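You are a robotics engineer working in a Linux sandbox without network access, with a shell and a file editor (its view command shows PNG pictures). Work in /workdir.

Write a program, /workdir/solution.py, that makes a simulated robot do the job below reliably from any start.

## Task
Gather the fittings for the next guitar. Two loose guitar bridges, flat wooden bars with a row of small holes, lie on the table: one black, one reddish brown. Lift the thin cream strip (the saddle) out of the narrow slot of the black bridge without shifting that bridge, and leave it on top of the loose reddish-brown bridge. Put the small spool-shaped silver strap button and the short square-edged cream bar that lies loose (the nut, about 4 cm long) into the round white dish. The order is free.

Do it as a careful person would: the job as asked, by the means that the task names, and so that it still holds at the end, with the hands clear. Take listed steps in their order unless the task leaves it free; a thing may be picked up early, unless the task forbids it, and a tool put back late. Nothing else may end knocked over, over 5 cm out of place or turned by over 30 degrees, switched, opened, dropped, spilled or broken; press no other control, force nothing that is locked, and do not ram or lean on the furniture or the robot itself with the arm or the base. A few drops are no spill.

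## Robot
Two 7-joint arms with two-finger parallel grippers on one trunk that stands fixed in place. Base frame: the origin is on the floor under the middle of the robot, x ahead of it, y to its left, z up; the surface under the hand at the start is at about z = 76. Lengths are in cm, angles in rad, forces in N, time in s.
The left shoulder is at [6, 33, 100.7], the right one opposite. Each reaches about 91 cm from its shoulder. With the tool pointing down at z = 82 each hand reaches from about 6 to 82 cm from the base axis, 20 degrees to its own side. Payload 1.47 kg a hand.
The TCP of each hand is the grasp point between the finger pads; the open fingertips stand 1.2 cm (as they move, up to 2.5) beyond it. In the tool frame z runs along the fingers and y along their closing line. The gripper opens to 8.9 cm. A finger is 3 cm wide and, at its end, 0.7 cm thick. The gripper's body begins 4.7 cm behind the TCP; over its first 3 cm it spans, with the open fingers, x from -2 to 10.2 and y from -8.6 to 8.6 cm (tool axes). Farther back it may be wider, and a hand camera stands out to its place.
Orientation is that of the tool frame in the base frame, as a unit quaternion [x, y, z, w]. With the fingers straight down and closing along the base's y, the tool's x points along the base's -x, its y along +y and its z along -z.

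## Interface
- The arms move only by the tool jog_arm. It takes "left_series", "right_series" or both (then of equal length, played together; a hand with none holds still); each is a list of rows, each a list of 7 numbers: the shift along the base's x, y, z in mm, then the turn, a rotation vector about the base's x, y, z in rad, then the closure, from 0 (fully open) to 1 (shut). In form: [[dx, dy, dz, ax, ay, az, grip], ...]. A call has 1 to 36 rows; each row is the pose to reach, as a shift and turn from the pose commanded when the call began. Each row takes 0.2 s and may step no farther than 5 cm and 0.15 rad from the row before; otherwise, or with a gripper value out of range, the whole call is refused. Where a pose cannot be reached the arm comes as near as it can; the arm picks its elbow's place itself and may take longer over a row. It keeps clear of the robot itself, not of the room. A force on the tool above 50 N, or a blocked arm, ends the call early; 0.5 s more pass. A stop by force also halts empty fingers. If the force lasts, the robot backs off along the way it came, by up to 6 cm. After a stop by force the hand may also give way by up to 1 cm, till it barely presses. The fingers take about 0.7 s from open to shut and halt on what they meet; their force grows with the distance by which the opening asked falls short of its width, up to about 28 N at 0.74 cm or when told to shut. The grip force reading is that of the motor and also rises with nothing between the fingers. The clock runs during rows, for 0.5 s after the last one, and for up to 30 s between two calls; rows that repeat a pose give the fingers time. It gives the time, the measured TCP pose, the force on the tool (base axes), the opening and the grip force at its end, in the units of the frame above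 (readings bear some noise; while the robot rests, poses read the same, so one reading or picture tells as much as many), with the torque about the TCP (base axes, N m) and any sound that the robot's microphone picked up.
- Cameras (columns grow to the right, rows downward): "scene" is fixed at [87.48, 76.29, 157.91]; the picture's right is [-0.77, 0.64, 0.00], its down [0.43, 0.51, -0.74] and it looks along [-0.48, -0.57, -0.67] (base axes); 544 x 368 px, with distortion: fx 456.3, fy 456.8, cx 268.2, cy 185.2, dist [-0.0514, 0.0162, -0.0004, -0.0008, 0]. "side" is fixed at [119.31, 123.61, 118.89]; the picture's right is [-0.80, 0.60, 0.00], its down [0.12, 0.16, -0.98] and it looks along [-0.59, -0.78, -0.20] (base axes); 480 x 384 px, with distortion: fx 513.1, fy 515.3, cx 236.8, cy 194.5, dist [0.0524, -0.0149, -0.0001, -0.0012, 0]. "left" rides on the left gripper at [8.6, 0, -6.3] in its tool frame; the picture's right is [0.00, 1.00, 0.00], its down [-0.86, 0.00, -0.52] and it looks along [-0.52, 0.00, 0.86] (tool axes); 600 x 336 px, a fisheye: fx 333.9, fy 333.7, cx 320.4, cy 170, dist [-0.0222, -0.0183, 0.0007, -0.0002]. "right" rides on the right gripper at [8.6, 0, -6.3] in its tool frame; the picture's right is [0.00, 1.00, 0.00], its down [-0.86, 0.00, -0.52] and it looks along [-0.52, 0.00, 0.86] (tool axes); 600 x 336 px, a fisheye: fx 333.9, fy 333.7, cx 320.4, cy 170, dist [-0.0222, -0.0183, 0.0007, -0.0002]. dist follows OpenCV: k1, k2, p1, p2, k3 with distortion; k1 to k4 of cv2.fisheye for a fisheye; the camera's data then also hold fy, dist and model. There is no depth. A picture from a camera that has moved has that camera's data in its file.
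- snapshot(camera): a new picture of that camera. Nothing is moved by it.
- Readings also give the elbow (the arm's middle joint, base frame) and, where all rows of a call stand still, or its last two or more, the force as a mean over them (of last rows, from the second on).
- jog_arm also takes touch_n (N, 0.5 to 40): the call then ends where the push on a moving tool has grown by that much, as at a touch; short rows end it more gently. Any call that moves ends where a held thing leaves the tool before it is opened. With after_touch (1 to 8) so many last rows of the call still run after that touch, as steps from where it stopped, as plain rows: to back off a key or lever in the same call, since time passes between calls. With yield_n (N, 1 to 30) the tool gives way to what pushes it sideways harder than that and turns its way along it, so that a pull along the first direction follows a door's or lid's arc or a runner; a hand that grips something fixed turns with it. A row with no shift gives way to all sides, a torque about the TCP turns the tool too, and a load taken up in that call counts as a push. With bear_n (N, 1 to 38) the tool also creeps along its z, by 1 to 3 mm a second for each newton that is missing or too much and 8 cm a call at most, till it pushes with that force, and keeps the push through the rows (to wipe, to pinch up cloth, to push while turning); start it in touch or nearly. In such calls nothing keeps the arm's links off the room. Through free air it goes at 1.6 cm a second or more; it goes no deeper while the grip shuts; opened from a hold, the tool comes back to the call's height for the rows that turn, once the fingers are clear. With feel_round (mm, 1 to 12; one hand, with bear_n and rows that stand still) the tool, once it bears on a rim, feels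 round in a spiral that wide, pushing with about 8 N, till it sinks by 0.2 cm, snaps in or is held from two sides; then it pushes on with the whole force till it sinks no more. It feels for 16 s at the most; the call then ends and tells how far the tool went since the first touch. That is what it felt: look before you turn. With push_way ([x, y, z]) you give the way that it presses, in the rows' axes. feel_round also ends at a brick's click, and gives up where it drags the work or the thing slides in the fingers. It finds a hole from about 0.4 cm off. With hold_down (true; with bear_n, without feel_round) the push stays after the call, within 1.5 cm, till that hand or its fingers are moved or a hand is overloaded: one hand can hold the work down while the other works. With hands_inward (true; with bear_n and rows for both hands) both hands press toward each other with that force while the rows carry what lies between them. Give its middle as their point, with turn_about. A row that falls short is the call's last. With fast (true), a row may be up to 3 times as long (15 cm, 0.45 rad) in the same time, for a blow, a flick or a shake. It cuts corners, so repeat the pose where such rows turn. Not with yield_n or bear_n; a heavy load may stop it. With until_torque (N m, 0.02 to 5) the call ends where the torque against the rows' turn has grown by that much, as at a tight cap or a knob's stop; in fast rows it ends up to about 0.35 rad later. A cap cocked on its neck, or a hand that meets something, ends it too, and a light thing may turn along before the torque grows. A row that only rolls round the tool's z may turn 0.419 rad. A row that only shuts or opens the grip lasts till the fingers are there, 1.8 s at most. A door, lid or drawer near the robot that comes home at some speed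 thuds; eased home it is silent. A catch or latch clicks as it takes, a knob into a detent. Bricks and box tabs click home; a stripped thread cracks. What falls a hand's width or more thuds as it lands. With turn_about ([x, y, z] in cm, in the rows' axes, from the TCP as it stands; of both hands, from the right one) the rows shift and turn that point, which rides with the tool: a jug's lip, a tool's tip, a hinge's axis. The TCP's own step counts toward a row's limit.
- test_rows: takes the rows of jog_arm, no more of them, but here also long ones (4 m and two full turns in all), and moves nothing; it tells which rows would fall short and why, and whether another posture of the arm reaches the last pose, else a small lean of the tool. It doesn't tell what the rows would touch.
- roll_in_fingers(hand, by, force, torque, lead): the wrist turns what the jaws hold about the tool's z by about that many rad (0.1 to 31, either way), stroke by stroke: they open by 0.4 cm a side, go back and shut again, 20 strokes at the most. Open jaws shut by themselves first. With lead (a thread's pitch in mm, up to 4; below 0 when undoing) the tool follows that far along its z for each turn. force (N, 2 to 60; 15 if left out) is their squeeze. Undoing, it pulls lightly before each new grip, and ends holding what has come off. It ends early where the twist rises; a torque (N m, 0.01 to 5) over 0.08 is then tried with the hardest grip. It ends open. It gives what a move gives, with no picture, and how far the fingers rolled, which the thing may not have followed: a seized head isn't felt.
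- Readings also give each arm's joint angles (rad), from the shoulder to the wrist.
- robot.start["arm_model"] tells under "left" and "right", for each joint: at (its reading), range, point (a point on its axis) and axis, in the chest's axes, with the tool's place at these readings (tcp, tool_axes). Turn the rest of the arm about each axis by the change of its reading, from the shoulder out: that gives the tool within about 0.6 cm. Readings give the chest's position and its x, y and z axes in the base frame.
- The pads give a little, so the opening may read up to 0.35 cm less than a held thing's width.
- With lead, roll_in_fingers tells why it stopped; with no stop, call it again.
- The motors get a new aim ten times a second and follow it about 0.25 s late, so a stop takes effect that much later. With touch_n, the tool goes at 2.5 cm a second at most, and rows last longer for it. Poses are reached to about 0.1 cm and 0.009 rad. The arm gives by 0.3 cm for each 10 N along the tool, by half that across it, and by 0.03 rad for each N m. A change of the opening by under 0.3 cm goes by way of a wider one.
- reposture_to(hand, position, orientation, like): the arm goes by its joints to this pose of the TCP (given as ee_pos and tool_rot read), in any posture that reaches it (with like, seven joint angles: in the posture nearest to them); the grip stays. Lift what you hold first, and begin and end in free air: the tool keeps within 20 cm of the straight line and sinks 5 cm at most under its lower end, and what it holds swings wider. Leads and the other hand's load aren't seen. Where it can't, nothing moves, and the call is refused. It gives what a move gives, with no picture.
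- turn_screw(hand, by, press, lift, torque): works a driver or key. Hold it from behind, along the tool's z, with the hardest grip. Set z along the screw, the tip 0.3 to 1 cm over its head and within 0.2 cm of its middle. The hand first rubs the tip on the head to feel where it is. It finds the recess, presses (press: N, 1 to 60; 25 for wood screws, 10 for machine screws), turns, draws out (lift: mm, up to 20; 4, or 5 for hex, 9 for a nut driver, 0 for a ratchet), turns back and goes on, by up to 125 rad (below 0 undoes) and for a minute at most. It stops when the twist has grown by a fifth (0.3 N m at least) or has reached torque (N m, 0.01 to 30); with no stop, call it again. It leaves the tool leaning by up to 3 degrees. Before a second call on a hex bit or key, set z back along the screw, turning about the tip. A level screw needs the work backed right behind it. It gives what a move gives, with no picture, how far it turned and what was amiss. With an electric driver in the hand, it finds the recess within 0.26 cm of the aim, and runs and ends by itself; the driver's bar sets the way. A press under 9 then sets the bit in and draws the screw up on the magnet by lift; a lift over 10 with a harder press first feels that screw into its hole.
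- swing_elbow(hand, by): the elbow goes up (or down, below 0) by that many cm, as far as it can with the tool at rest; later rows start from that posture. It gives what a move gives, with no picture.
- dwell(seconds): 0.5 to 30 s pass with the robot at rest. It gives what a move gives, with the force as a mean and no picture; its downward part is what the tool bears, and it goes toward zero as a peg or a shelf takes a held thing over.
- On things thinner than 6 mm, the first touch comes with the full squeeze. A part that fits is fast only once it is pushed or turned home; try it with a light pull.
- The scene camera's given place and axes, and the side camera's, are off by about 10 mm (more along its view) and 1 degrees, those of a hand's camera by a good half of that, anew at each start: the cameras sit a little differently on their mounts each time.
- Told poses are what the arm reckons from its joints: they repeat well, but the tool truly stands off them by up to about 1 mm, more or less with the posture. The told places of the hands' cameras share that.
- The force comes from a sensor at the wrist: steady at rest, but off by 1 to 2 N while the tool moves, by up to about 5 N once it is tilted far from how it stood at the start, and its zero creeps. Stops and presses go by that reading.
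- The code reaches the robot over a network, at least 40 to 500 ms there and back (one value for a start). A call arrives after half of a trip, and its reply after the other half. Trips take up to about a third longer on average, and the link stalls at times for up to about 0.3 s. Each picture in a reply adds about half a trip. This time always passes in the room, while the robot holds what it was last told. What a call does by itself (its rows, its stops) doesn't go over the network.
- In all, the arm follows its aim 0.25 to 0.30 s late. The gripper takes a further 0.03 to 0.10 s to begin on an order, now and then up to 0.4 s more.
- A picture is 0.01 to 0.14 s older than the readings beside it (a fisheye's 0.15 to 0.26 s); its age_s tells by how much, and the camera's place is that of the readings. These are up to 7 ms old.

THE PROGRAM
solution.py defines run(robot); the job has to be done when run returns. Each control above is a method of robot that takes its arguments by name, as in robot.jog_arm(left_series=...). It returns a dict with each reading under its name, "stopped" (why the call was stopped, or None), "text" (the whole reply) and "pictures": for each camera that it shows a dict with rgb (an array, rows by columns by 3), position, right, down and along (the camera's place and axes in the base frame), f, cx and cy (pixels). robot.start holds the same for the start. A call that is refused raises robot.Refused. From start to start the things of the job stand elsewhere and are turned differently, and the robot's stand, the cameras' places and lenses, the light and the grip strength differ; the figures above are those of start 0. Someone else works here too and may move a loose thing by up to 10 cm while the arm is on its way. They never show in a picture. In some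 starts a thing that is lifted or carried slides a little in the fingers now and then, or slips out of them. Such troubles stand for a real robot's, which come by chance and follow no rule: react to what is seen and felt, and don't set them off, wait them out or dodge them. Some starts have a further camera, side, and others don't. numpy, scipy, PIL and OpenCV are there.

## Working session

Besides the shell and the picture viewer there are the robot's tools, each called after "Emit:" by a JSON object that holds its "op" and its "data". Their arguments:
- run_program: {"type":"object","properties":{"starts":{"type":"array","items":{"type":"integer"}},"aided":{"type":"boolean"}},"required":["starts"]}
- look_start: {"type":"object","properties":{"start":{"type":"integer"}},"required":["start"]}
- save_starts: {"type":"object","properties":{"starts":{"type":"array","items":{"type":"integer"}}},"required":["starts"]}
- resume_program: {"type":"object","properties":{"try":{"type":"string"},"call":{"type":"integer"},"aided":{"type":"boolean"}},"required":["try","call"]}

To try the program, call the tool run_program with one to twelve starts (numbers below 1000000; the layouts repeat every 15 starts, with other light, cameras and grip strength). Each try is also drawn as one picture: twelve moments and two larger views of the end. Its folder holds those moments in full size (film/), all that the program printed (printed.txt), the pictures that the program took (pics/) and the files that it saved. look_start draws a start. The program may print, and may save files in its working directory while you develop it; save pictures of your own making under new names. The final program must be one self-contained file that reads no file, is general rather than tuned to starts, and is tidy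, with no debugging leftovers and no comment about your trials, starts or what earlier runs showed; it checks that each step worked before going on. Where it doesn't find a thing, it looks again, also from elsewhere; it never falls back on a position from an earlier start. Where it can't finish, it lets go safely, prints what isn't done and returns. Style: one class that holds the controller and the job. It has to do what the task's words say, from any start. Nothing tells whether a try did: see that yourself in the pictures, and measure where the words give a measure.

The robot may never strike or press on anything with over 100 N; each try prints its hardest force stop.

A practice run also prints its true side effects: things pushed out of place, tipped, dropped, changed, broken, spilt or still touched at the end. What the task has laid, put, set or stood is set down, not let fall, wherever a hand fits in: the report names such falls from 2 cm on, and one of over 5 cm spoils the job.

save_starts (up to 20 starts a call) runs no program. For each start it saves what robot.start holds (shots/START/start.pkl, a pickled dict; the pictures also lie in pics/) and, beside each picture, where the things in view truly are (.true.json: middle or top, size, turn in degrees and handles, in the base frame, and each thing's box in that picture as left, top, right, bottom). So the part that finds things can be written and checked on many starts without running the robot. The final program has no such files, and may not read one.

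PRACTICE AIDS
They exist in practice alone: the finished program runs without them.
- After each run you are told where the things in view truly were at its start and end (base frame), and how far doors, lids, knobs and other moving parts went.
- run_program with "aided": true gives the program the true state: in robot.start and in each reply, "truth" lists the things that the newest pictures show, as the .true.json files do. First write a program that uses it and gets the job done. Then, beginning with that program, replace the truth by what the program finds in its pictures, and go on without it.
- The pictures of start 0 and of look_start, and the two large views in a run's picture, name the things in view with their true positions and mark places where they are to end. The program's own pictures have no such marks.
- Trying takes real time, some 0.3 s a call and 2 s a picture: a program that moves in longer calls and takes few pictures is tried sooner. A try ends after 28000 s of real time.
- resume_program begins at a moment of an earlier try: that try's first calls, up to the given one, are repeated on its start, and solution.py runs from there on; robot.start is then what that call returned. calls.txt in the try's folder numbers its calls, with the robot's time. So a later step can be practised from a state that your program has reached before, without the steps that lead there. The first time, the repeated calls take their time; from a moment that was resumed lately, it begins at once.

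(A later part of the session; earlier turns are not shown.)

```bash
cd /workdir; wc -l dev/main.py; cat dev/main.py | sed -n 1,420p
```

```text
1091 dev/main.py
"""Gather guitar fittings: nut and strap button into the dish, the saddle onto the rosewood bridge.

Everything is found with the hand cameras, which are first calibrated against the table and the
fingers. Heights are found by touch. A hand pose is (x, y, z, yaw) with the tool pointing down;
the hand camera then stands back from the fingers, against the yaw direction. Lengths are in cm.
"""
from contextlib import suppress
from types import SimpleNamespace

import cv2
import numpy as np
from scipy import ndimage, sparse
from scipy.optimize import least_squares
from scipy.sparse.csgraph import dijkstra
from scipy.spatial.transform import Rotation

HANDS = ("left", "right")
OTHER = {"left": "right", "right": "left"}
GOALS = {"nut": "dish", "button": "dish", "saddle": "rosewood"}
TABLE = 76.0

# Arm and gripper.
ARM_SPAN, WRIST_OUT, WRIST_UP = 64.3, 7.6, 24.7
FULL_OPENING, LOOK_OPENING = 8.9, 2.5
FINGER_FRONT, FINGER_THICK = 1.3, 0.75
CARRY_GAP = 4.4  # under a carried thing: just over the dish's rim
TOUCH = 2.5  # N

# Colours as (ln R/G, ln G/B).
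WOOD, CREAM, ROSE = np.array([0.11, 0.24]), np.array([-0.02, 0.04]), np.array([0.30, -0.05])

# Length, width and height of each way a bar can lie; "seated" is the saddle in its slot.
BARS = {"nut": (4.3, 0.9, 0.6), "nut on edge": (4.3, 0.6, 0.9), "seated": (7.2, 0.3, 0.4),
        "upright": (7.2, 0.3, 0.9), "flat": (7.2, 0.9, 0.3), "rosewood": (17.0, 4.0, 0.55)}
LOOSE_LIES = {"nut": ("nut", "nut on edge"), "saddle": ("flat", "upright")}
BUTTON = (2.3, 1.5)
RIM, DISH_HEIGHT, DISH_FLOOR = 3.27, 3.5, 0.8
ROSEWOOD_TOP, EBONY_TOP = 0.9, 1.1
HOLE_PITCH, HOLE_ASIDE = 1.08, 1.3
# Half length, half width and height of what a finger must not land on; the ebony bridge is measured from its slot.
OBSTACLES = {"dish": (3.9, 3.9, DISH_HEIGHT), "rosewood": (8.7, 2.2, ROSEWOOD_TOP), "ebony": (7.2, 2.8, EBONY_TOP),
             "nut": (2.3, 0.6, 0.6), "button": (1.3, 0.9, 1.5)}
SURE, LIKELY = 0.55, 0.35  # detection scores

# Overlapping views, turned against each other, for calibration and search; then views from elsewhere.
SURVEY = {"right": [(30, -12, 106, 0.0), (56, -10, 101, -0.3), (62, -6, 99, -1.5), (66, -12, 96, -2.7)],
          "left": [(62, 18, 100, -0.6), (64, 16, 99, -1.6), (58, 6, 101, -2.7), (48, -2, 98, -1.7)]}
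WIDER_SURVEY = {"right": [(44, -2, 104, -1.6), (46, -24, 104, -1.6), (46, -42, 104, -2.2), (58, -26, 100, -3.0)],
                "left": [(44, 4, 104, -2.2), (64, 2, 96, -1.6), (64, 30, 101, -1.2), (58, 28, 104, -0.4)]}
GRID = np.dstack(np.meshgrid(np.arange(10.0, 91), np.arange(-65.0, 56)))  # 1 cm cells for routes


def axis(yaw):
    """Unit vector(s) in the table's plane."""
    return np.stack([np.cos(yaw), np.sin(yaw)], -1)


def wrap(angle, period=2 * np.pi):
    return (angle + period / 2) % period - period / 2


def distance(a, b):
    return np.linalg.norm(np.asarray(a)[..., :2] - np.asarray(b)[..., :2], axis=-1)


def placed(poses, local):
    """Points given in a thing's own axes, for each of its poses (x, y, yaw)."""
    poses, local = np.atleast_2d(poses), np.asarray(local)
    along, across = axis(poses[:, 2:]), axis(poses[:, 2:] + np.pi / 2)
    return poses[:, None, :2] + local[..., :1] * along + local[..., 1:] * across


def mean_seen(values):
    """Mean over the last axis that leaves out what was hidden (NaN)."""
    seen = np.isfinite(values)
    return np.where(seen, values, 0).sum(-1) / np.maximum(seen.sum(-1), 1)


def likeness(tone, tint, spread):
    return np.exp(-((tone[..., 1:] - tint) ** 2).sum(-1) / spread ** 2)


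def peaks(poses, scores, apart, count):
    order, best = np.argsort(-scores), []
    while len(order) and len(best) < count:
        best.append(poses[order[0]])
        order = order[distance(poses[order], best[-1]) > apart]
    return best


def fingertip(opening):
    """How far the fingertips stand beyond the TCP; they swing on 5.5 cm links."""
    return np.sqrt(5.5 ** 2 - (opening / 2 - 0.88) ** 2) - 2.98


class FittingsJob:
    """The controller and the job. A step that fails raises RuntimeError and is tried afresh."""

    def __init__(self, robot):
        self.robot, self.state = robot, robot.start
        self.aim, self.closure, self.shoulder, self.wrist_sign, self.mount = {}, {}, {}, {}, {}
        for hand in HANDS:
            self.aim[hand] = self.measured(hand)
            self.closure[hand] = 0.0
            model, picture = robot.start["arm_model"][hand], robot.start["pictures"][hand]
            self.shoulder[hand] = np.add(model["point"][0], robot.start["chest position"])
            self.wrist_sign[hand] = np.sign(model["axis"][6][2])
            tool = Rotation.from_quat(robot.start[hand + "_tool_rot"]).as_matrix()
            self.mount[hand] = (tool.T @ np.subtract(picture["position"], robot.start[hand + "_ee_pos"]),
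                                tool.T @ np.c_[picture["right"], picture["down"], picture["along"]])
        self.camera_fix = {hand: np.zeros(6) for hand in HANDS}
        self.colour_cast = {hand: np.zeros(2) for hand in HANDS}
        self.overview = {}  # each hand's calibration views
        self.bench = np.zeros(GRID.shape[:2], bool)
        self.known = {}  # where each thing was last seen, put or lost
        self.in_dish = {}
        self.handled, self.doubted = set(), set()
        self.misses = {item: [] for item in GOALS}  # hand poses at which a grip failed
        self.parked = set()
        self.held = None

    # ------------------------------------------------------------------ motion

    def measured(self, hand):
        tool = Rotation.from_quat(self.state[hand + "_tool_rot"]).as_matrix()
        return np.r_[self.state[hand + "_ee_pos"], np.arctan2(-tool[1, 0], -tool[0, 0])]

    def opening(self, hand):
        return self.state[hand + "_width"]

    def bearing(self, hand, point):
        d = np.asarray(point)[..., :2] - self.shoulder[hand][:2]
        return np.arctan2(d[..., 1], d[..., 0])

    def reach(self, hand, z=TABLE + 7.5):
        return WRIST_OUT + np.sqrt(ARM_SPAN ** 2 - (z + WRIST_UP - self.shoulder[hand][2]) ** 2)

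    def reaches(self, hand, xy):
        return distance(xy, self.shoulder[hand]) <= self.reach(hand)

    def within_reach(self, hand, pose):
        pose, shoulder = np.array(pose, float), self.shoulder[hand][:2]
        pose[:2] = shoulder + (pose[:2] - shoulder) * min(1, self.reach(hand, pose[2]) / distance(pose, shoulder))
        return pose

    def series(self, hand, poses):
        steps = ((np.array(poses) - self.aim[hand]) * (10, 10, 10, 1)).tolist()
        return {hand + "_series": [[x, y, z, 0.0, 0.0, yaw, self.closure[hand]] for x, y, z, yaw in steps]}

    def jog(self, hand, poses, touch=None):
        """Plays the poses; tells whether a touch ended them. Raises if stopped otherwise or the load is lost."""
        self.parked.discard(hand)
        for first in range(0, len(poses), 36):
            rows = np.array(poses[first:first + 36])
            self.state = self.robot.jog_arm(**self.series(hand, rows), **({"touch_n": touch} if touch else {}))
            stopped, reached, aim = self.state["stopped"], self.measured(hand), rows[-1]
            reached[3] = aim[3] + wrap(reached[3] - aim[3])
            touched = bool(touch and stopped and "left the tool" not in stopped)
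            if touched:
                aim[2] = reached[2]
            astray = np.linalg.norm(reached[:3] - aim[:3]) > 0.45 or abs(reached[3] - aim[3]) > 0.05
            self.aim[hand] = reached if astray or (stopped and not touched) else aim
            self.check_load(hand)
            if touched:
                return True
            if stopped or astray:
                raise RuntimeError(stopped or f"the {hand} hand fell short of its pose")
        return False

    def check_load(self, hand):
        if self.held and self.held.hand == hand and self.opening(hand) < 0.45 * self.held.width:
            item, self.held = self.held.item, None
            self.known[item] = SimpleNamespace(kind="lost", xy=self.aim[hand][:2], yaw=None, top=TABLE + 0.5, score=0)
            raise RuntimeError("it slipped out of the fingers")

    def path(self, hand, waypoints, speed):
        """Eased straight legs, along which the wrist's own angle changes evenly."""
        poses, a = [], self.aim[hand]
        for b in (self.within_reach(hand, w) for w in waypoints):
            swing = self.bearing(hand, b) - self.bearing(hand, a)
            turn = b[3] - a[3] - swing
            count = int(np.ceil(max(2, np.linalg.norm(b[:3] - a[:3]) / speed, (abs(turn) + 1.5 * abs(swing)) / 0.09)))
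            t = (1 - np.cos(np.linspace(0, np.pi, count + 1)[1:])) / 2
            points = a[:3] + np.outer(t, b[:3] - a[:3])
            poses.extend(np.c_[points, a[3] + t * turn + self.bearing(hand, points) - self.bearing(hand, a)])
            a = b
        return poses

    def glide(self, hand, *waypoints, speed=3.0):
        self.jog(hand, self.path(hand, waypoints, speed))

    def rise(self, hand, z, speed=2.0):
        x, y, now, yaw = self.aim[hand]
        if z > now + 0.05:
            self.glide(hand, (x, y, z, yaw), speed=speed)

    def wrist_angle(self, hand, pose):
        """The last joint's angle to be expected at a pose; it ends at about +-3.05."""
        now = self.wrist_sign[hand] * self.state[hand + "_joint angles"][6]
        return now + pose[3] - self.aim[hand][3] - self.bearing(hand, pose) + self.bearing(hand, self.aim[hand])

    def easy_yaw(self, hand, xy):
        """The yaw at xy that needs least turning while the wrist stays well off its ends."""
        angle = self.wrist_angle(hand, np.r_[xy, 0, 0])
        return np.clip(self.wrist_angle(hand, self.aim[hand]), -2.0, 2.0) - angle

    def travel(self, hand, options, route, speed=3.0):
        """Goes to the handiest reachable one of the poses; route(pose) gives the points on the way."""
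        yaw = self.aim[hand][3]
        turned = [self.within_reach(hand, np.r_[p[:3], yaw + wrap(p[3] - yaw) + k * 2 * np.pi])
                  for p in options for k in (-1, 0, 1)]
        turned = [p for p in turned if abs(self.wrist_angle(hand, p)) < 3.5]
        turned.sort(key=lambda p: 0.1 * abs(p[3] - yaw) + max(0, abs(self.wrist_angle(hand, p)) - 2.3))
        elbow_up = abs(self.state[hand + "_joint angles"][2]) < 0.9
        for pose in turned if elbow_up or self.held else ():
            points = np.array([self.aim[hand][:3], *route(pose), pose[:3]])
            gone = np.cumsum(distance(points[1:], points[:-1]) + 1e-3)
            swing = self.bearing(hand, points[1:]) - self.bearing(hand, points[0])
            yaws = yaw + swing + gone / gone[-1] * (pose[3] - yaw - swing[-1])
            poses = self.path(hand, np.c_[points[1:], yaws], speed)
            trial = poses[::-(len(poses) // 30 + 1)][::-1]
            if "every row is in reach" in self.robot.test_rows(**self.series(hand, trial))["text"]:
                return self.jog(hand, poses)
        if self.held:
            raise RuntimeError("no way to carry it there")
        self.reposture(hand, turned[0])

    def reposture(self, hand, pose):
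        """Goes to the pose from high above, in the posture with the elbow straight up."""
        x, y, z, _ = self.aim[hand]
        try:
            self.glide(hand, (x, y, max(z, TABLE + 24), self.easy_yaw(hand, (x, y))), speed=2.0)
        except RuntimeError:
            if self.aim[hand][2] < TABLE + 14:
                raise
        above = self.within_reach(hand, np.r_[pose[:2], max(pose[2], TABLE + 24), pose[3]])
        bearing, sign = self.bearing(hand, above), self.wrist_sign[hand]
        like = np.array([-sign * bearing, 0.3, 0, 1.7, 0, 1.3, sign * wrap(pose[3] - bearing + np.pi)])
        turn = Rotation.from_euler("z", pose[3]) * Rotation.from_quat([0, 1, 0, 0])
        self.state = self.robot.reposture_to(hand=hand, position=above[:3].tolist(),
                                             orientation=turn.as_quat().tolist(), like=like.tolist())
        self.aim[hand] = self.measured(hand)
        self.glide(hand, np.r_[pose[:3], self.aim[hand][3] + wrap(pose[3] - self.aim[hand][3])])

    def fly(self, hand, *options):
        """Travels over everything on the bench, and higher for a long way beyond it."""
        start = self.aim[hand]

        def route(pose):
            beyond = self.beyond_bench(start) or self.beyond_bench(pose)
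            far = distance(start, pose) > 6 or abs(pose[3] - start[3]) > 0.5
            z = max(start[2], pose[2], TABLE + (16 if beyond and far else 9))
            return [np.r_[p[:2], z] for p in (start, pose) if z > p[2] + 1]

        self.travel(hand, options, route)

    def park(self, hand):
        if hand not in self.parked:
            xy = self.shoulder[hand][:2] + (42, 30 * np.sign(self.shoulder[hand][1]))
            self.rise(hand, TABLE + 16)
            self.fly(hand, np.r_[xy, TABLE + 28, self.easy_yaw(hand, xy)])
            self.parked.add(hand)

    def set_opening(self, hand, width, wait=False):
        self.closure[hand] = float(np.clip(1 - width / FULL_OPENING, 0, 1))
        if wait:
            with suppress(RuntimeError):  # the opening tells the outcome
                self.jog(hand, [self.aim[hand]])

    def feel_down(self, hand, expected, force=TOUCH):
        """Lowers the hand to a touch, slowest near the expected height. Gives the height, or None."""
        last = None
        for _ in range(4):
            x, y, z, yaw = self.aim[hand]
            rows = []
            while z > expected - 0.7:
                z -= 0.25 if z > expected + 0.7 else 0.1
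                rows.append((x, y, z, yaw))
            if not self.jog(hand, rows, touch=force):
                return None
            z = self.aim[hand][2]
            if z < expected + 0.3 or (last is not None and last - z < 0.15):  # an early touch must repeat
                break
            last = z
        return z

    # ------------------------------------------------------------------ routes

    def beyond_bench(self, point):
        return not self.bench.any() or point[0] > GRID[self.bench][:, 0].max()

    def map_bench(self, views):
        plans = [self.chart(view, GRID.mean((0, 1)), np.ptp(GRID, axis=(0, 1)) / 2, TABLE, res=1.0) for view in views]
        wood = np.zeros_like(self.bench)
        for plan in plans:
            like = likeness(plan.tone, WOOD, 0.11) > 0.5
            if like.any():
                wood |= like & (plan.tone[..., 0] > np.median(plan.tone[like][:, 0]) - 0.35)
        labels, count = ndimage.label(ndimage.binary_opening(wood | self.bench, iterations=2))
        if count:
            cells = np.argwhere(labels == 1 + np.bincount(labels.ravel())[1:].argmax())[:, ::-1].astype(np.int32)
            self.bench = cv2.fillConvexPoly(np.zeros(wood.shape, np.uint8), cv2.convexHull(cells), 1) > 0

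    def carry_route(self, hand, goal, avoid_dish):
        """Corners of a short way that keeps a load over the bench or the table behind it."""
        support = self.bench | (GRID[..., 0] >= GRID[self.bench][:, 0].max(initial=0))
        cost = 1 + 6 * np.clip(1 - ndimage.distance_transform_edt(support) / 7, 0, 1) ** 2 + 20 * ~support
        cost += 100 * ~self.reaches(hand, GRID)
        if avoid_dish and "dish" in self.known:
            cost += 4 * np.clip((9 - distance(GRID, self.known["dish"].xy)) / 3, 0, 1)
        index = np.arange(cost.size).reshape(cost.shape)
        links = []
        for di, dj in ((0, 1), (1, 0), (1, 1), (1, -1), (1, 2), (2, 1), (1, -2), (2, -1)):
            a, b = index[:-2, 2:-2].ravel(), np.roll(index, (-di, -dj), (0, 1))[:-2, 2:-2].ravel()
            links.append(np.c_[np.hypot(di, dj) * (cost.flat[a] + cost.flat[b]), a, b])
        weight, a, b = np.vstack(links).T
        graph = sparse.csr_matrix((weight, (a.astype(int), b.astype(int))), (cost.size, cost.size))
        cells = [distance(GRID, self.aim[hand]).argmin()]
        before = dijkstra(graph, False, distance(GRID, goal).argmin(), return_predecessors=True)[1]
        while before[cells[-1]] >= 0:
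            cells.append(before[cells[-1]])
        return cv2.approxPolyDP(GRID.reshape(-1, 2)[cells].astype(np.float32), 2.0, False)[1:-1, 0]

    def free_spot(self, near, hands):
        """A bare place on the bench that the hands reach."""
        room = ndimage.distance_transform_edt(self.bench)
        for name, thing in self.known.items():
            if not self.held or name != self.held.item:
                stretch = np.linspace(-6, 6, 7) * (name == "rosewood")
                for point in placed(np.r_[thing.xy, thing.yaw or 0], np.c_[stretch, 0 * stretch])[0]:
                    room = np.minimum(room, distance(GRID, point) - (3.5 if name == "dish" else 2.5))
        for hand in hands:
            room = np.minimum(room, 2 * (self.reach(hand) - distance(GRID, self.shoulder[hand])))
        return GRID.reshape(-1, 2)[(np.minimum(room, 7) - 0.03 * distance(GRID, near)).argmax()]

    # ------------------------------------------------------------------ cameras

    def look(self, hand):
        return self.make_view(hand, self.robot.snapshot(camera=hand)["pictures"][hand], self.opening(hand))

    @staticmethod
    def make_view(hand, picture, opening):
        return SimpleNamespace(
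            hand=hand, opening=opening, rgb=np.asarray(picture["rgb"], np.float32),
            told=(np.array(picture["position"]), np.c_[picture["right"], picture["down"], picture["along"]]),
            focal=np.array([picture["f"], picture["fy"]]), centre=np.array([picture["cx"], picture["cy"]]),
            bend=np.r_[np.array(picture["dist"])[::-1], 1])

    @staticmethod
    def corrected(place, fix):
        return place[0] + place[1] @ fix[:3], place[1] @ Rotation.from_rotvec(fix[3:]).as_matrix()

    def eye(self, view):
        return self.corrected(view.told, self.camera_fix[view.hand])

    def eye_in_tool(self, view):
        return self.corrected(self.mount[view.hand], self.camera_fix[view.hand])

    @staticmethod
    def pixels(view, eye, points):
        q = (np.asarray(points) - eye[0]) @ eye[1]
        r = np.hypot(q[..., 0], q[..., 1]) + 1e-9
        angle = np.minimum(np.arctan2(r, q[..., 2]), 1.4)
        return view.centre + view.focal * q[..., :2] * (angle * np.polyval(view.bend, angle ** 2) / r)[..., None]

    @staticmethod
    def rays(view, pixels):
        p = (pixels - view.centre) / view.focal
        angle = bent = np.linalg.norm(p, axis=-1, keepdims=True) + 1e-9
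        for _ in range(8):
            angle = bent / np.polyval(view.bend, angle ** 2)
        return np.concatenate([p * np.sin(angle) / bent, np.cos(angle)], -1)

    def unhidden(self, view, margin):
        """The pixels that show neither the fingers nor what they hold."""
        mask = (view.rgb.max(2) > 0).astype(np.uint8)
        half, tip = view.opening / 2, fingertip(view.opening)
        boxes = [(1.5, (side * half, side * (half + thick)), (tip - front, tip - back)) for side in (-1, 1)
                 for thick, front, back in ((FINGER_THICK, 0, 2.2), (1.3, 1.9, 5), (2.2, 4.2, 6))]
        if self.held and self.held.hand == view.hand:
            boxes.append((self.held.overhang, (-half, half), (tip + self.held.below, tip - 1)))
        for length, ys, zs in boxes:
            corners = [(x, y, z) for x in (-length, length) for y in ys for z in zs]
            outline = self.pixels(view, self.eye_in_tool(view), corners).round().astype(np.int32)
            cv2.fillConvexPoly(mask, cv2.convexHull(outline), 0)
        return cv2.erode(mask, np.ones((2 * margin + 1,) * 2, np.uint8))

    def tones(self, hand, rgb):
        """Log brightness and the two colour ratios, freed of the camera's cast; glaring white counts as cream."""
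        r, g, b = np.moveaxis(np.log(rgb + 8), -1, 0)
        tint = np.dstack([r - g, g - b]) - self.colour_cast[hand]
        glare = np.clip((rgb.min(2, keepdims=True) - 215) / 30, 0, 1)
        return np.dstack([(r + g + b) / 3, tint + glare * (CREAM - tint)]).astype(np.float32)

    def chart(self, view, centre, half, z, yaw=0.0, res=None, margin=4):
        """The view as seen from straight above, true to scale for things at the height z."""
        eye = self.eye(view)
        height = eye[0][2] - z
        res = res or float(np.clip(height / 330, 0.05, 0.1))
        u, v = (np.arange(-int(h / res), int(h / res) + 1) * res for h in np.broadcast_to(half, 2))
        xy = np.asarray(centre)[:2] + u[None, :, None] * axis(yaw) + v[:, None, None] * axis(yaw + np.pi / 2)
        at = self.pixels(view, eye, np.dstack([xy, np.full(xy.shape[:2], z)])).astype(np.float32)
        rgb = cv2.remap(view.rgb, at, None, cv2.INTER_LINEAR, borderMode=cv2.BORDER_REPLICATE)
        rgb = cv2.GaussianBlur(rgb, (0, 0), 0.7)
        seen = cv2.remap(self.unhidden(view, margin), at, None, cv2.INTER_NEAREST) > 0
        seen &= distance(xy, eye[0]) < 1.6 * height
        tone = self.tones(view.hand, rgb)
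        tone[~seen] = np.nan
        return SimpleNamespace(rgb=rgb, tone=tone, seen=seen, xy=xy, u=u, v=v, res=res, z=z, eye=eye[0])

    @staticmethod
    def sample(plan, image, xy):
        """Values of one of an unturned chart's images at sets of points; NaN where hidden."""
        at = ((xy - plan.xy[0, 0]) / plan.res).astype(np.float32)
        return np.concatenate([cv2.remap(image, at[k:k + 20000], None, cv2.INTER_LINEAR, borderValue=(np.nan,) * 4)
                               for k in range(0, len(at), 20000)])

    # ------------------------------------------------------------------ calibration

    def survey(self, hand, poses):
```

```bash
cd /workdir; sed -n 420,860p dev/main.py
```

```text
    def survey(self, hand, poses):
        if not self.held:
            self.set_opening(hand, LOOK_OPENING)
        views = []
        for pose in poses:
            self.fly(hand, np.array(pose, float))
            views.append(self.look(hand))
        return views

    def take_hand(self, hand):
        """Clears the other arm away and, the first time, calibrates this one's camera."""
        self.park(OTHER[hand])
        if hand not in self.overview:
            views = self.survey(hand, SURVEY[hand])
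            self.calibrate(views)
            self.balance_colours(views)
            self.map_bench(views)
            self.overview[hand] = views

    def balance_colours(self, views):
        hand = views[0].hand
        rgb = np.vstack([cv2.blur(view.rgb, (5, 5))[::4, ::4] for view in views])
        tints = self.tones(hand, rgb)[(rgb.min(2) > 50) & (rgb.max(2) < 245)][:, 1:]
        wood = WOOD
        for radius in (0.14, 0.1, 0.07, 0.05):
            near = distance(tints, wood) < radius
            if near.sum() > 200:
                wood = np.median(tints[near], 0)
        self.colour_cast[hand] += wood - WOOD

    def matching_rays(self, views, search):
        """Rays, in each camera's axes, to the spots of the table that two views share."""
        eyes = [self.eye(view) for view in views]
        middle = np.mean([place[:2] + axes[:2, 2] * (TABLE - place[2]) / axes[2, 2] for place, axes in eyes], 0)
        plans = [self.chart(view, middle, 30, TABLE, res=0.1, margin=4 + search // 2) for view in views]
        first, second = (cv2.GaussianBlur(np.sqrt(plan.rgb.mean(2)), (0, 0), 0.7) for plan in plans)
        span = search + 10
        both = np.pad((plans[0].seen & plans[1].seen)[span:-span, span:-span], span).astype(np.uint8)
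        corners = cv2.goodFeaturesToTrack(first, 200, 0.004, 8, mask=cv2.erode(both, np.ones((21, 21))), blockSize=9)
        spots = []
        for u, v in [] if corners is None else corners[:, 0].astype(int):
            fit = cv2.matchTemplate(second[v - span:v + span + 1, u - span:u + span + 1],
                                    first[v - 10:v + 11, u - 10:u + 11], cv2.TM_CCOEFF_NORMED)
            j, i = np.unravel_index(fit.argmax(), fit.shape)
            if fit[j, i] > 0.85 and 0 < i < 2 * search and 0 < j < 2 * search:
                top = fit[j - 1:j + 2, i - 1:i + 2]
                down, right = np.gradient(top)
                mixed = (right[2, 1] - right[0, 1]) / 2
                sharpness = -np.array([[np.diff(top[1], 2)[0], mixed], [mixed, np.diff(top[:, 1], 2)[0]]])
                if np.linalg.eigvalsh(sharpness)[0] > 0.012:
                    shift = np.array([i, j]) - search + np.linalg.solve(sharpness, [right[1, 1], down[1, 1]])
                    spots.append([(u, v), (u, v) + shift])
        xy = plans[0].xy[0, 0] + plans[0].res * np.reshape(spots, (-1, 2, 2))
        points = np.dstack([xy, np.full(xy.shape[:2], TABLE)])
        return [(points[:, k] - place) @ axes for k, (place, axes) in enumerate(eyes)]

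    def finger_rays(self, views):
        """Rays to the two fingers' tips and outer edges, which stay dark in all views; or None."""
        grey, view = np.max([view.rgb.max(2) for view in views], 0), views[0]
        middle = view.opening / 2 + FINGER_THICK / 2

        def edge(line):
            """Where a line of pixels goes from light to dark."""
            k = int(np.argmax(line < line.min() + 25))
            if k < 5 or k + 3 >= len(line) or line[k - 5] < line.min() + 45:
                return np.nan
            return k - 4.5 + np.clip((line[k - 4:k + 3] - line[k + 3]) / (line[k - 5] - line[k + 3]), 0, 1).sum()

        marks = []
        for side in (-1, 1):
            corner = (FINGER_FRONT, side * middle, fingertip(view.opening))
            u, v = self.pixels(view, self.eye_in_tool(view), corner).astype(int)
            tip = v - 30 + edge(cv2.blur(grey, (5, 1))[v - 30:v + 30, u - 12:u + 13].min(1))
            if np.isnan(tip):
                return None
            rows, columns = int(tip) + np.arange(7, 23, 2), u + side * np.arange(40, -15, -1)
            outer = np.array([(columns[0] - side * edge(grey[row - 1:row + 2, columns].mean(0)), row) for row in rows])
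            outer = outer[np.isfinite(outer[:, 0])]
            if len(outer) < 3:
                return None
            flank = np.median(outer, 0)
            marks.append([(flank[0] - side * 7, tip), flank])
        return self.rays(view, np.array(marks))

    def finger_errors(self, view, rays, fix):
        """How far the fingers seem off the tool's midline, off their known spread and off their known tip."""
        place, axes = self.corrected(self.mount[view.hand], fix)
        ways = rays @ axes.T
        points = place + ways * (FINGER_FRONT - place[0]) / ways[..., :1]
        left, right = points[:, 1, 1]
        return np.array([(left + right) / 2, (right - left - view.opening) / 2 - FINGER_THICK,
                         points[:, 0, 2].mean() - fingertip(view.opening)])

    def calibrate(self, views):
        """Finds how the camera really sits on the hand, so that all views agree about the table."""
        hand = views[0].hand

        def residuals(fix, pairs, fingers, slack):
            parts = [fix / np.repeat([0.6, 0.01], 3)]
            for pair, rays in pairs:
                hits, slopes = [], []
                for view, ray in zip(pair, rays):
                    place, axes = self.corrected(view.told, fix)
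                    ways = ray @ axes.T
                    slopes.append(ways[:, :2] / ways[:, 2:])
                    hits.append(place[:2] + slopes[-1] * (TABLE - place[2]))
                gap, shear = hits[0] - hits[1], slopes[1] - slopes[0]
                size = np.linalg.norm(shear, axis=1) + 1e-9
                parts.append((gap[:, 0] * shear[:, 1] - gap[:, 1] * shear[:, 0]) / size / (0.04 * slack))
                parts.append((gap * shear).sum(1) / size / (np.hypot(0.04, 0.12 * size) * slack))  # may be height
            if fingers is not None:
                errors = self.finger_errors(views[0], fingers, fix) / [0.02, 0.04, 0.06] / slack
                parts.append(np.repeat(errors, [100, 10, 40]))
            return np.concatenate(parts)

        for search, slacks in ((28, (20, 6, 2)), (8, (6, 2, 1))):
            pairs = [((a, b), self.matching_rays((a, b), search)) for k, a in enumerate(views) for b in views[:k]]
            fingers = self.finger_rays(views)
            for slack in slacks:
                self.camera_fix[hand] = least_squares(residuals, self.camera_fix[hand], loss="cauchy",
                                                      x_scale=np.repeat([1, 0.03], 3), args=(pairs, fingers, slack)).x

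    # ------------------------------------------------------------------ finding things

    def bar_guesses(self, plan, length, width):
        """Poses of a bar that has one of the chart's straight edges for a long side."""
        light = np.log(plan.rgb + 8)
        guesses = [np.zeros((0, 3))]
        for image in (light[..., 2] * 100 - 305, (light[..., 0] - light[..., 1]) * 400 + 100):
            lines = cv2.createLineSegmentDetector().detect(np.clip(image, 0, 255).astype(np.uint8))[0]
            for a, b in [] if lines is None else plan.xy[0, 0] + lines.reshape(-1, 2, 2) * plan.res:
                size, middle = distance(a, b), (a + b) / 2
                if size > 0.22 * length and np.isfinite(self.sample(plan, plan.tone, np.array([[a, middle, b]]))).any():
                    yaw, slack = np.arctan2(*(b - a)[::-1]), abs(length - size) / 2 + 0.3
                    local = [(t, side * (width / 2 + extra)) for t in np.arange(-slack, slack, 0.1 + length / 70)
                             for side in (-1, 1) for extra in (0, 0.12)]
                    guesses.append(np.c_[placed(np.r_[middle, yaw], local)[0], np.full(len(local), yaw)])
        return np.vstack(guesses)

    def bar_scores(self, plan, image, poses, kind):
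        """0 to 1: the bar's colour inside its outline, and something else all round it."""
        length, width, _ = BARS[kind]
        gap = 1.6 * plan.res + 0.012 * length + 0.03 * width
        inset = min(gap, width / 2)
        stations = np.linspace(-1, 1, 10) * (length / 2 - 0.3)
        border = np.array([(t, s * width / 2, 0, s) for s in (-1, 1) for t in stations]
                          + [(s * length / 2, t * (width - inset), s, 0) for s in (-1, 1) for t in (-0.25, 0, 0.25)])
        depth = np.where(border[:, 2:3] != 0, 1.6 * gap, inset)
        inner = self.sample(plan, image, placed(poses, border[:, :2] - border[:, 2:] * depth))
        outer = self.sample(plan, image, placed(poses, border[:, :2] + border[:, 2:] * np.maximum(depth, gap)))
        if kind == "rosewood":
            fit, contrast = inner, inner * (1 - outer)
        else:
            uneven = inner[..., 0] - mean_seen(inner[..., 0])[:, None]
            fit = likeness(inner, CREAM, 0.12) * np.exp(-(uneven / 0.25) ** 2)
            step = (inner - outer) / [0.13, 0.04, 0.04]
            contrast = (1 - 1 / (1 + (step ** 2).sum(-1))) * np.exp(-(np.minimum(step[..., 0], 0) / 1.5) ** 2)
        sides, ends = contrast[:, :20].reshape(-1, 2, 10), (contrast * fit)[:, 20:].reshape(-1, 2, 3)
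        end_seen = np.isfinite(ends).sum(2) > 1
        end_score = np.where(end_seen, mean_seen(ends), 1).min(1) * np.array([0, 0.7, 1])[end_seen.sum(1)]
        enough_seen = np.clip(np.isfinite(sides).mean((1, 2)) / 0.25 - 1, 0, 1)
        return mean_seen(sides).prod(1) ** 0.75 * np.sqrt(end_score) * mean_seen(fit) * enough_seen

    def fit_edges(self, view, pose, kind, z):
        """Centres a bar's pose between its edges, to a fraction of a pixel."""
        length, width, _ = BARS[kind]
        for _ in range(2):
            plan = self.chart(view, pose, (0.55 * length + 0.6, width / 2 + 0.6), z, pose[2], 0.025)
            u, v, tone = plan.u, plan.v, np.dstack([np.exp(plan.tone[..., 0] - 5), plan.tone[..., 1:]])
            middles = []
            for columns in np.array_split(np.nonzero(abs(u) < length / 2 - 0.3)[0], 12):
                slope, edges = np.gradient(tone[:, columns].mean(1), axis=0), []
                for side in (-1, 1):
                    near = abs(v - side * width / 2) < 0.2 + 0.04 * width
                    weight = np.maximum(-side * slope[near, 0], 0) ** 2 if width < 0.5 else (slope[near] ** 2).sum(1)
                    edges.append(weight @ v[near] / (weight.sum() + 1e-12))
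                if np.isfinite(edges).all():
                    middles.append((u[columns].mean(), np.mean(edges)))
            if len(middles) < 4:
                break
            along, across = np.array(middles).T
            turn, offset = least_squares(lambda p: p[0] * along + p[1] - across, [0, np.median(across)],
                                         loss="cauchy", f_scale=0.02).x
            slope = (np.gradient(tone[abs(v - np.clip(offset, -0.3, 0.3)) < 0.3 * width].mean(0), axis=0) ** 2).sum(1)
            windows = [(side, abs(u - side * length / 2) < 0.25 + 0.05 * length) for side in (-1, 1)]
            shifts = [u[near][slope[near].argmax()] - side * length / 2
                      for side, near in windows if np.isfinite(slope[near]).all()]
            pose = np.r_[placed(pose, [(np.mean(shifts or [0]), offset)])[0, 0], pose[2] + turn]
        return pose

    def find_bars(self, view, kind, centre, half, base=0.0):
        length, width, height = BARS[kind]
        plan = self.chart(view, centre, np.add(half, length / 2 + 1), TABLE + base + height)
        guesses = self.bar_guesses(plan, length, width)
        if not len(guesses):
            return []
        image = plan.tone
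        if kind == "rosewood":  # its colour, drawn over its holes, its slot and what lies on it
            image = ndimage.grey_closing(np.nan_to_num(likeness(plan.tone, ROSE, 0.15)), int(1.2 / plan.res))
            image = np.where(plan.seen, np.clip(1.8 * image - 0.3, 0, 1), np.nan).astype(np.float32)
        nudges = np.mgrid[-2:2:5j, -1:1:5j, -1:1:5j].reshape(3, -1).T
        ring = [(t * (length / 2 + 0.6), side * (width / 2 + 0.8)) for t in np.linspace(-1, 1, 9) for side in (-1, 1)]
        found = []
        for pose in peaks(guesses, self.bar_scores(plan, image, guesses, kind), width / 2 + 1.5, 8):
            for size in (0.16, 0.07):
                poses = np.c_[placed(pose, nudges[:, :2] * size)[0], pose[2] + nudges[:, 2] * size * 2.5 / length]
                scores = self.bar_scores(plan, image, poses, kind)
                pose = poses[scores.argmax()]
            if scores.max() > 0.15:
                around = self.sample(plan, plan.tone, placed(pose, ring))[0]
                pose = self.fit_edges(view, pose, kind, plan.z)
                found.append(SimpleNamespace(
                    kind=kind, xy=pose[:2], yaw=pose[2], base=TABLE + base, top=plan.z, score=scores.max(),
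                    on_wood=mean_seen(np.maximum(likeness(around, WOOD, 0.11), likeness(around, ROSE, 0.13)))))
        return found

    def hole_row(self, view, saddle, lifted=0.0):
        """0 to 1: how plainly a bridge's row of six holes runs beside the saddle's place."""
        plan = self.chart(view, saddle.xy, 6, saddle.base + lifted)
        light = plan.tone[..., 0].copy()
        row = np.array([(k * HOLE_PITCH / 2, 0) for k in range(-6, 7)])
        shifts = [(t, side * HOLE_ASIDE + s) for side in (-1, 1)
                  for t in np.linspace(-0.4, 0.4, 9) for s in (-0.15, 0, 0.15)]
        values = self.sample(plan, light, placed(np.r_[saddle.xy, saddle.yaw], row + np.array(shifts)[:, None]))
        depth = np.clip((np.minimum(values[:, :-1:2], values[:, 2::2]) - values[:, 1::2]) / 0.2, -1, 1)
        return max(0.0, (np.nansum(depth, 1) / np.maximum(np.isfinite(depth).sum(1), 3)).max())

    def find_dish(self, view, centre, half):
        """Looks for the rim: a colourless ring that is lighter than both its sides."""
        plan = self.chart(view, centre, np.add(half, RIM + 1), TABLE + DISH_HEIGHT)
        white = np.log(cv2.GaussianBlur(plan.rgb.min(2), (0, 0), 0.06 / plan.res) + 8)
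        white[~plan.seen] = np.nan
        plain = likeness(plan.tone, [-0.02, 0.01], 0.15).astype(np.float32)
        ways = axis(np.linspace(0, 2 * np.pi, 24, endpoint=False))

        def scores_at(centres):
            inner, rim, outer = (self.sample(plan, white, centres[:, None] + (RIM + d) * ways) for d in (-0.5, 0, 0.5))
            ridge = (np.clip((rim - inner) / 0.2, -1, 1) + np.clip((rim - outer) / 0.2, -1, 1)) / 2
            ridge *= self.sample(plan, plain, centres[:, None] + RIM * ways)
            return mean_seen(ridge) * np.clip(np.isfinite(ridge).mean(1) / 0.25 - 1, 0, 1)

        stride = int(0.3 / plan.res)
        centres, nudges = plan.xy[::stride, ::stride].reshape(-1, 2), np.mgrid[-3:4, -3:4].reshape(2, -1).T
        found = []
        for xy in peaks(centres, scores_at(centres), 2, 3):
            for size in (0.1, 0.04):
                scores = scores_at(xy + nudges * size)
                weight = np.exp((scores - scores.max()) / 0.02)
                xy = xy + size * weight @ nudges / weight.sum()
            found.append(SimpleNamespace(kind="dish", xy=xy, yaw=None, top=plan.z, score=scores.max()))
        return found

    def dish_contents(self, view, dish):
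        """The parts on the dish's smooth grey floor, each with the direction to the free side of it."""
        plan = self.chart(view, dish.xy, RIM, TABLE + DISH_FLOOR + 0.7, res=0.05)
        radius = np.where(plan.seen, distance(plan.xy, dish.xy), np.inf)
        tone, contents = np.nan_to_num(plan.tone), {}
        warmth = cv2.GaussianBlur(tone[..., 1:].sum(2), (0, 0), 1.5)
        warm = warmth > np.percentile(warmth[radius < 2.4], 40) + 0.06
        cream = ndimage.binary_opening(warm & (radius < 2.6), iterations=4)
        if cream.sum() * plan.res ** 2 > 0.9:
            offsets = plan.xy[cream] - dish.xy
            across = np.linalg.eigh(np.cov(offsets.T))[1][:, 0]
            contents["nut"] = across * (-1 if offsets.mean(0) @ across > 0 else 1)
        glints = cv2.morphologyEx(tone[..., 0], cv2.MORPH_TOPHAT, np.ones((9, 9)))
        glints = cv2.GaussianBlur(glints * ((radius < 2.3) & ~ndimage.binary_dilation(cream, iterations=5)), (0, 0), 10)
        if glints.max() > 0.04:
            contents["button"] = dish.xy - plan.xy.reshape(-1, 2)[glints.argmax()]
        return {item: np.arctan2(way[1], way[0]) for item, way in contents.items()}

    @staticmethod
    def spool_shape(yaw, slope):
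        """Chart points on a button, and just outside its outline, seen at a slope; yaw None: stood on end."""
        length, diameter = BUTTON
        angles = np.linspace(0, 2 * np.pi, 24, endpoint=False)
        if yaw is None:
            along, side, up = np.eye(3)[[2, 0, 1]]
        else:
            along, side, up = np.r_[axis(yaw), 0], np.r_[axis(yaw + np.pi / 2), 0], np.array([0, 0, 1])
        round_it = axis(angles[::2]) @ np.array([side, up])
        profile = ((-1, 0.6), (-0.5, 0.2), (0, 0.5), (0.5, 0.2), (1, 0.6))
        body = np.vstack([t * along + r * round_it for t, r in profile])
        normals = np.c_[axis(angles), -axis(angles) @ slope]
        lengthwise = normals @ along
        outward = normals - np.outer(lengthwise, along)
        outward /= np.linalg.norm(outward, axis=1, keepdims=True) + 1e-9
        rim = np.outer(np.tanh(4 * lengthwise), along) * length / 2 + outward * diameter / 2
        return body[:, :2] - np.outer(body[:, 2], slope), rim[:, :2] - np.outer(rim[:, 2], slope) + 0.2 * axis(angles)

    def find_button(self, view, centre, half, base=0.0):
        """Fits the spool's outline to small colourless patches of dark and glint that stand out from the ground."""
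        plan = self.chart(view, centre, np.add(half, 3), TABLE + base + BUTTON[1] / 2)
        small = cv2.resize(plan.rgb, None, fx=plan.res / 0.25, fy=plan.res / 0.25, interpolation=cv2.INTER_AREA)
        ground = cv2.resize(cv2.medianBlur(small.astype(np.uint8), 21), plan.rgb.shape[1::-1]).astype(np.float32)
        change = plan.tone - self.tones(view.hand, ground)
        odd = (1 - np.exp(-((change / [0.55, 0.16, 0.16]) ** 2).sum(-1) ** 1.5)).astype(np.float32)
        weight = np.nan_to_num(odd * np.where(change[..., 0] < 0, 1, 0.4) * likeness(plan.tone, [0, 0.05], 0.3))
        spot = cv2.GaussianBlur(weight, (0, 0), 0.5 / plan.res) - cv2.GaussianBlur(weight, (0, 0), 1.5 / plan.res)
        detail = abs(plan.rgb.mean(2) - cv2.GaussianBlur(plan.rgb.mean(2), (0, 0), 0.25 / plan.res))
        nudges = np.mgrid[-4:5, -4:5].reshape(2, -1).T

        def best_fit(xy, size, yaws):
            fits, centres = [], (xy + nudges * size)[:, None]
            for yaw in yaws:
                body, outline = self.spool_shape(yaw, (xy - plan.eye[:2]) / (plan.z - plan.eye[2]))
                inside, outside = (self.sample(plan, odd, centres + points) for points in (body, outline))
                scores = np.nan_to_num(inside).mean(1) - np.nan_to_num(outside, nan=0.4).mean(1) - 0.06 * (yaw is None)
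                fits.append((scores.max(), centres[scores.argmax(), 0], yaw, body, outline))
            return max(fits, key=lambda fit: fit[0])

        found = []
        for xy in peaks(plan.xy[spot > 0.1], spot[spot > 0.1], 2, 12):
            _, xy, yaw, _, _ = best_fit(xy, 0.15, [None, *np.radians(np.arange(0, 180, 12))])
            near_yaws = [None] if yaw is None else yaw + np.radians(np.arange(-12, 13, 2))
            score, xy, yaw, body, outline = best_fit(xy, 0.04, near_yaws)
            inside, around = (self.sample(plan, plan.tone, (xy + points)[None])[0] for points in (body, 1.2 * outline))
            if score > 0.15 and np.isfinite(inside).mean() > 0.8 and np.isfinite(around).mean() > 0.5:
                floor = np.nanmedian(around, 0)
                alone = mean_seen(np.exp(-(((around - floor) / [0.6, 0.2, 0.2]) ** 2).sum(1)))
                darker = floor[0] - np.nanpercentile(inside[:, 0], 30)
                sparkle = np.nanpercentile(self.sample(plan, detail, (xy + 0.7 * body)[None]), 60) / np.exp(floor[0])
                signs = [(score - 0.3) / 0.5, (alone - 0.45) / 0.35, darker / 0.4, (sparkle - 0.02) / 0.05]
                score = np.clip(signs, 0, 1).prod() * likeness(np.nanmedian(inside, 0), [0, 0.05], 0.4)
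                found.append(SimpleNamespace(
                    kind="button", xy=xy, yaw=yaw, base=TABLE + base, top=TABLE + base + BUTTON[yaw is not None],
                    score=score, on_wood=mean_seen(likeness(around, WOOD, 0.11))))
        return found

    def find(self, name, view, centre, half):
        """Candidates for a thing within reach, best first, weighed by what they lie on."""
        last = self.known[name] if name in self.handled else None
        if name == "dish":
            found = self.find_dish(view, centre, half)
        elif name == "button":
            found = self.find_button(view, centre, half)
        elif name == "saddle":
            found = self.find_bars(view, "seated", centre, half, EBONY_TOP)
        else:
            found = self.find_bars(view, name, centre, half)
        if last and name in LOOSE_LIES:  # it may lie on the table or on a bridge
            found += [thing for kind in LOOSE_LIES[name] for thing in self.find_bars(view, kind, centre, half, 0.5)]
        for thing in found:
            if thing.kind == "seated":
                thing.score *= min(1, 0.2 + self.hole_row(view, thing)) * (1 - 0.7 * thing.on_wood)
            elif name in GOALS:
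                may_lie_elsewhere = last and distance(thing.xy, last.xy) < 15
                thing.score *= np.interp(thing.on_wood, [0.15, 0.55], [0.95 if may_lie_elsewhere else 0.45, 1])
                sight = np.linspace(np.r_[thing.xy, thing.top], self.eye(view)[0], 30)
                sight = sight[sight[:, 2] < TABLE + DISH_HEIGHT]
                if "dish" in self.known and distance(sight, self.known["dish"].xy).min() < RIM + 0.3:
                    thing.score *= 0.5  # the dish is in the line of sight
        found = [t for t in found if any(distance(t.xy, self.shoulder[h]) < self.reach(h) + 3 for h in HANDS)]
        return self.distinct(found)

    @staticmethod
    def distinct(found):
        """The likely ones, best first, and only one for each place."""
        best = []
        for thing in sorted(found, key=lambda thing: -thing.score):
            if thing.score > LIKELY and all(distance(thing.xy, other.xy) > 2 for other in best):
                best.append(thing)
        return best

    def guesses(self, name):
        """Places to try for a thing: where it was last or where the first views show it, then fresh views."""
        last = self.known.get(name)
        hand = self.hand_for(name, last and last.xy)
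        self.take_hand(hand)
        yield from [last] if last else self.candidates(name, self.overview[hand])
        for hand in [hand] if self.held else [hand, OTHER[hand]]:
            for poses in (SURVEY, WIDER_SURVEY):
                self.take_hand(hand)
                yield from self.candidates(name, self.survey(hand, poses[hand]))

    def candidates(self, name, views):
        return self.distinct([thing for view in views for thing in self.find(name, view, self.eye(view)[0], 38)])[:3]

    def hand_for(self, name, xy):
        """The hand that reaches the thing and, if one does, also the place where it is to go."""
        if self.held:
            return self.held.hand
        usual = "left" if name in ("saddle", "rosewood") else "right"
        if xy is None:
            return usual
        goal = self.known[GOALS[name]].xy if GOALS.get(name) in self.known else xy
        return max((usual, OTHER[usual]), key=lambda hand: (self.reaches(hand, xy), self.reaches(hand, goal)))

    def yaws_for(self, hand, thing, turn):
        """Hand yaws over a thing. Beyond the bench, where tall things stand, the camera keeps to the near side."""
        if thing.yaw is None:
            return [self.easy_yaw(hand, thing.xy)]
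        yaws = [thing.yaw + turn, thing.yaw + turn + np.pi]
        return [yaw for yaw in yaws if np.cos(yaw) > -0.35] if self.beyond_bench(thing.xy) else yaws

    def look_closely(self, hand, thing, turn):
        """A view from above the thing, with the hand turned so much from its length."""
        ahead, above = {"rosewood": (-1.5, 14), "lost": (0, 14), "seated": (0, 10)}.get(thing.kind, (3, 10))
        if not self.held:
            self.set_opening(hand, LOOK_OPENING)
        self.fly(hand, *[np.r_[thing.xy + ahead * axis(yaw), thing.top + above, yaw]
                         for yaw in self.yaws_for(hand, thing, turn)])
        return self.look(hand)

    @staticmethod
    def same_place(a, b, tolerance):
        turned = a.yaw is not None and b.yaw is not None and abs(wrap(a.yaw - b.yaw, np.pi)) > 0.3
        return distance(a.xy, b.xy) < tolerance and not turned and (a.yaw is None) == (b.yaw is None)

    def locate(self, name):
        """Finds a thing and confirms it from close by. Gives the hand now over it and its view."""
        for guess in self.guesses(name):
            leads, refuted = [guess], []
            while leads and len(refuted) < 5:
                guess = leads.pop(0)
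                hand = self.hand_for(name, guess.xy)
                self.take_hand(hand)
                for turn in (0, np.pi / 2):  # a pale bar on a pale ground shows better from the side
                    view = self.look_closely(hand, guess, turn)
                    found = self.find(name, view, guess.xy, 13)
                    agrees = found and self.same_place(found[0], guess, 1.8)
                    if agrees and max(found[0].score, guess.score * (name in self.handled)) > SURE:
                        self.known[name] = found[0]
                        return hand, view
                    if guess.score < SURE or (found and found[0].score > SURE):
                        break
                refuted.append(guess)
                leads = self.distinct(leads + found)
                leads = [t for t in leads if t.score > SURE or not any(self.same_place(t, r, 1.5) for r in refuted)]
        raise LookupError(f"the {name} was not found")

    # ------------------------------------------------------------------ picking and placing

    def obstacle_heights(self, points, names):
        """How high the named things, as far as they are known, stand at these points."""
        heights = np.zeros(len(points))
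        for name in self.known.keys() & names:
            thing, (half_length, half_width, height) = self.known[name], OBSTACLES[name]
            along, across = abs(placed([0, 0, -(thing.yaw or 0)], np.array(points) - thing.xy)[0].T)
            if name == "dish":
                along = across = np.hypot(along, across)
            heights = np.maximum(heights, height * ((along < half_length) & (across < half_width)))
```

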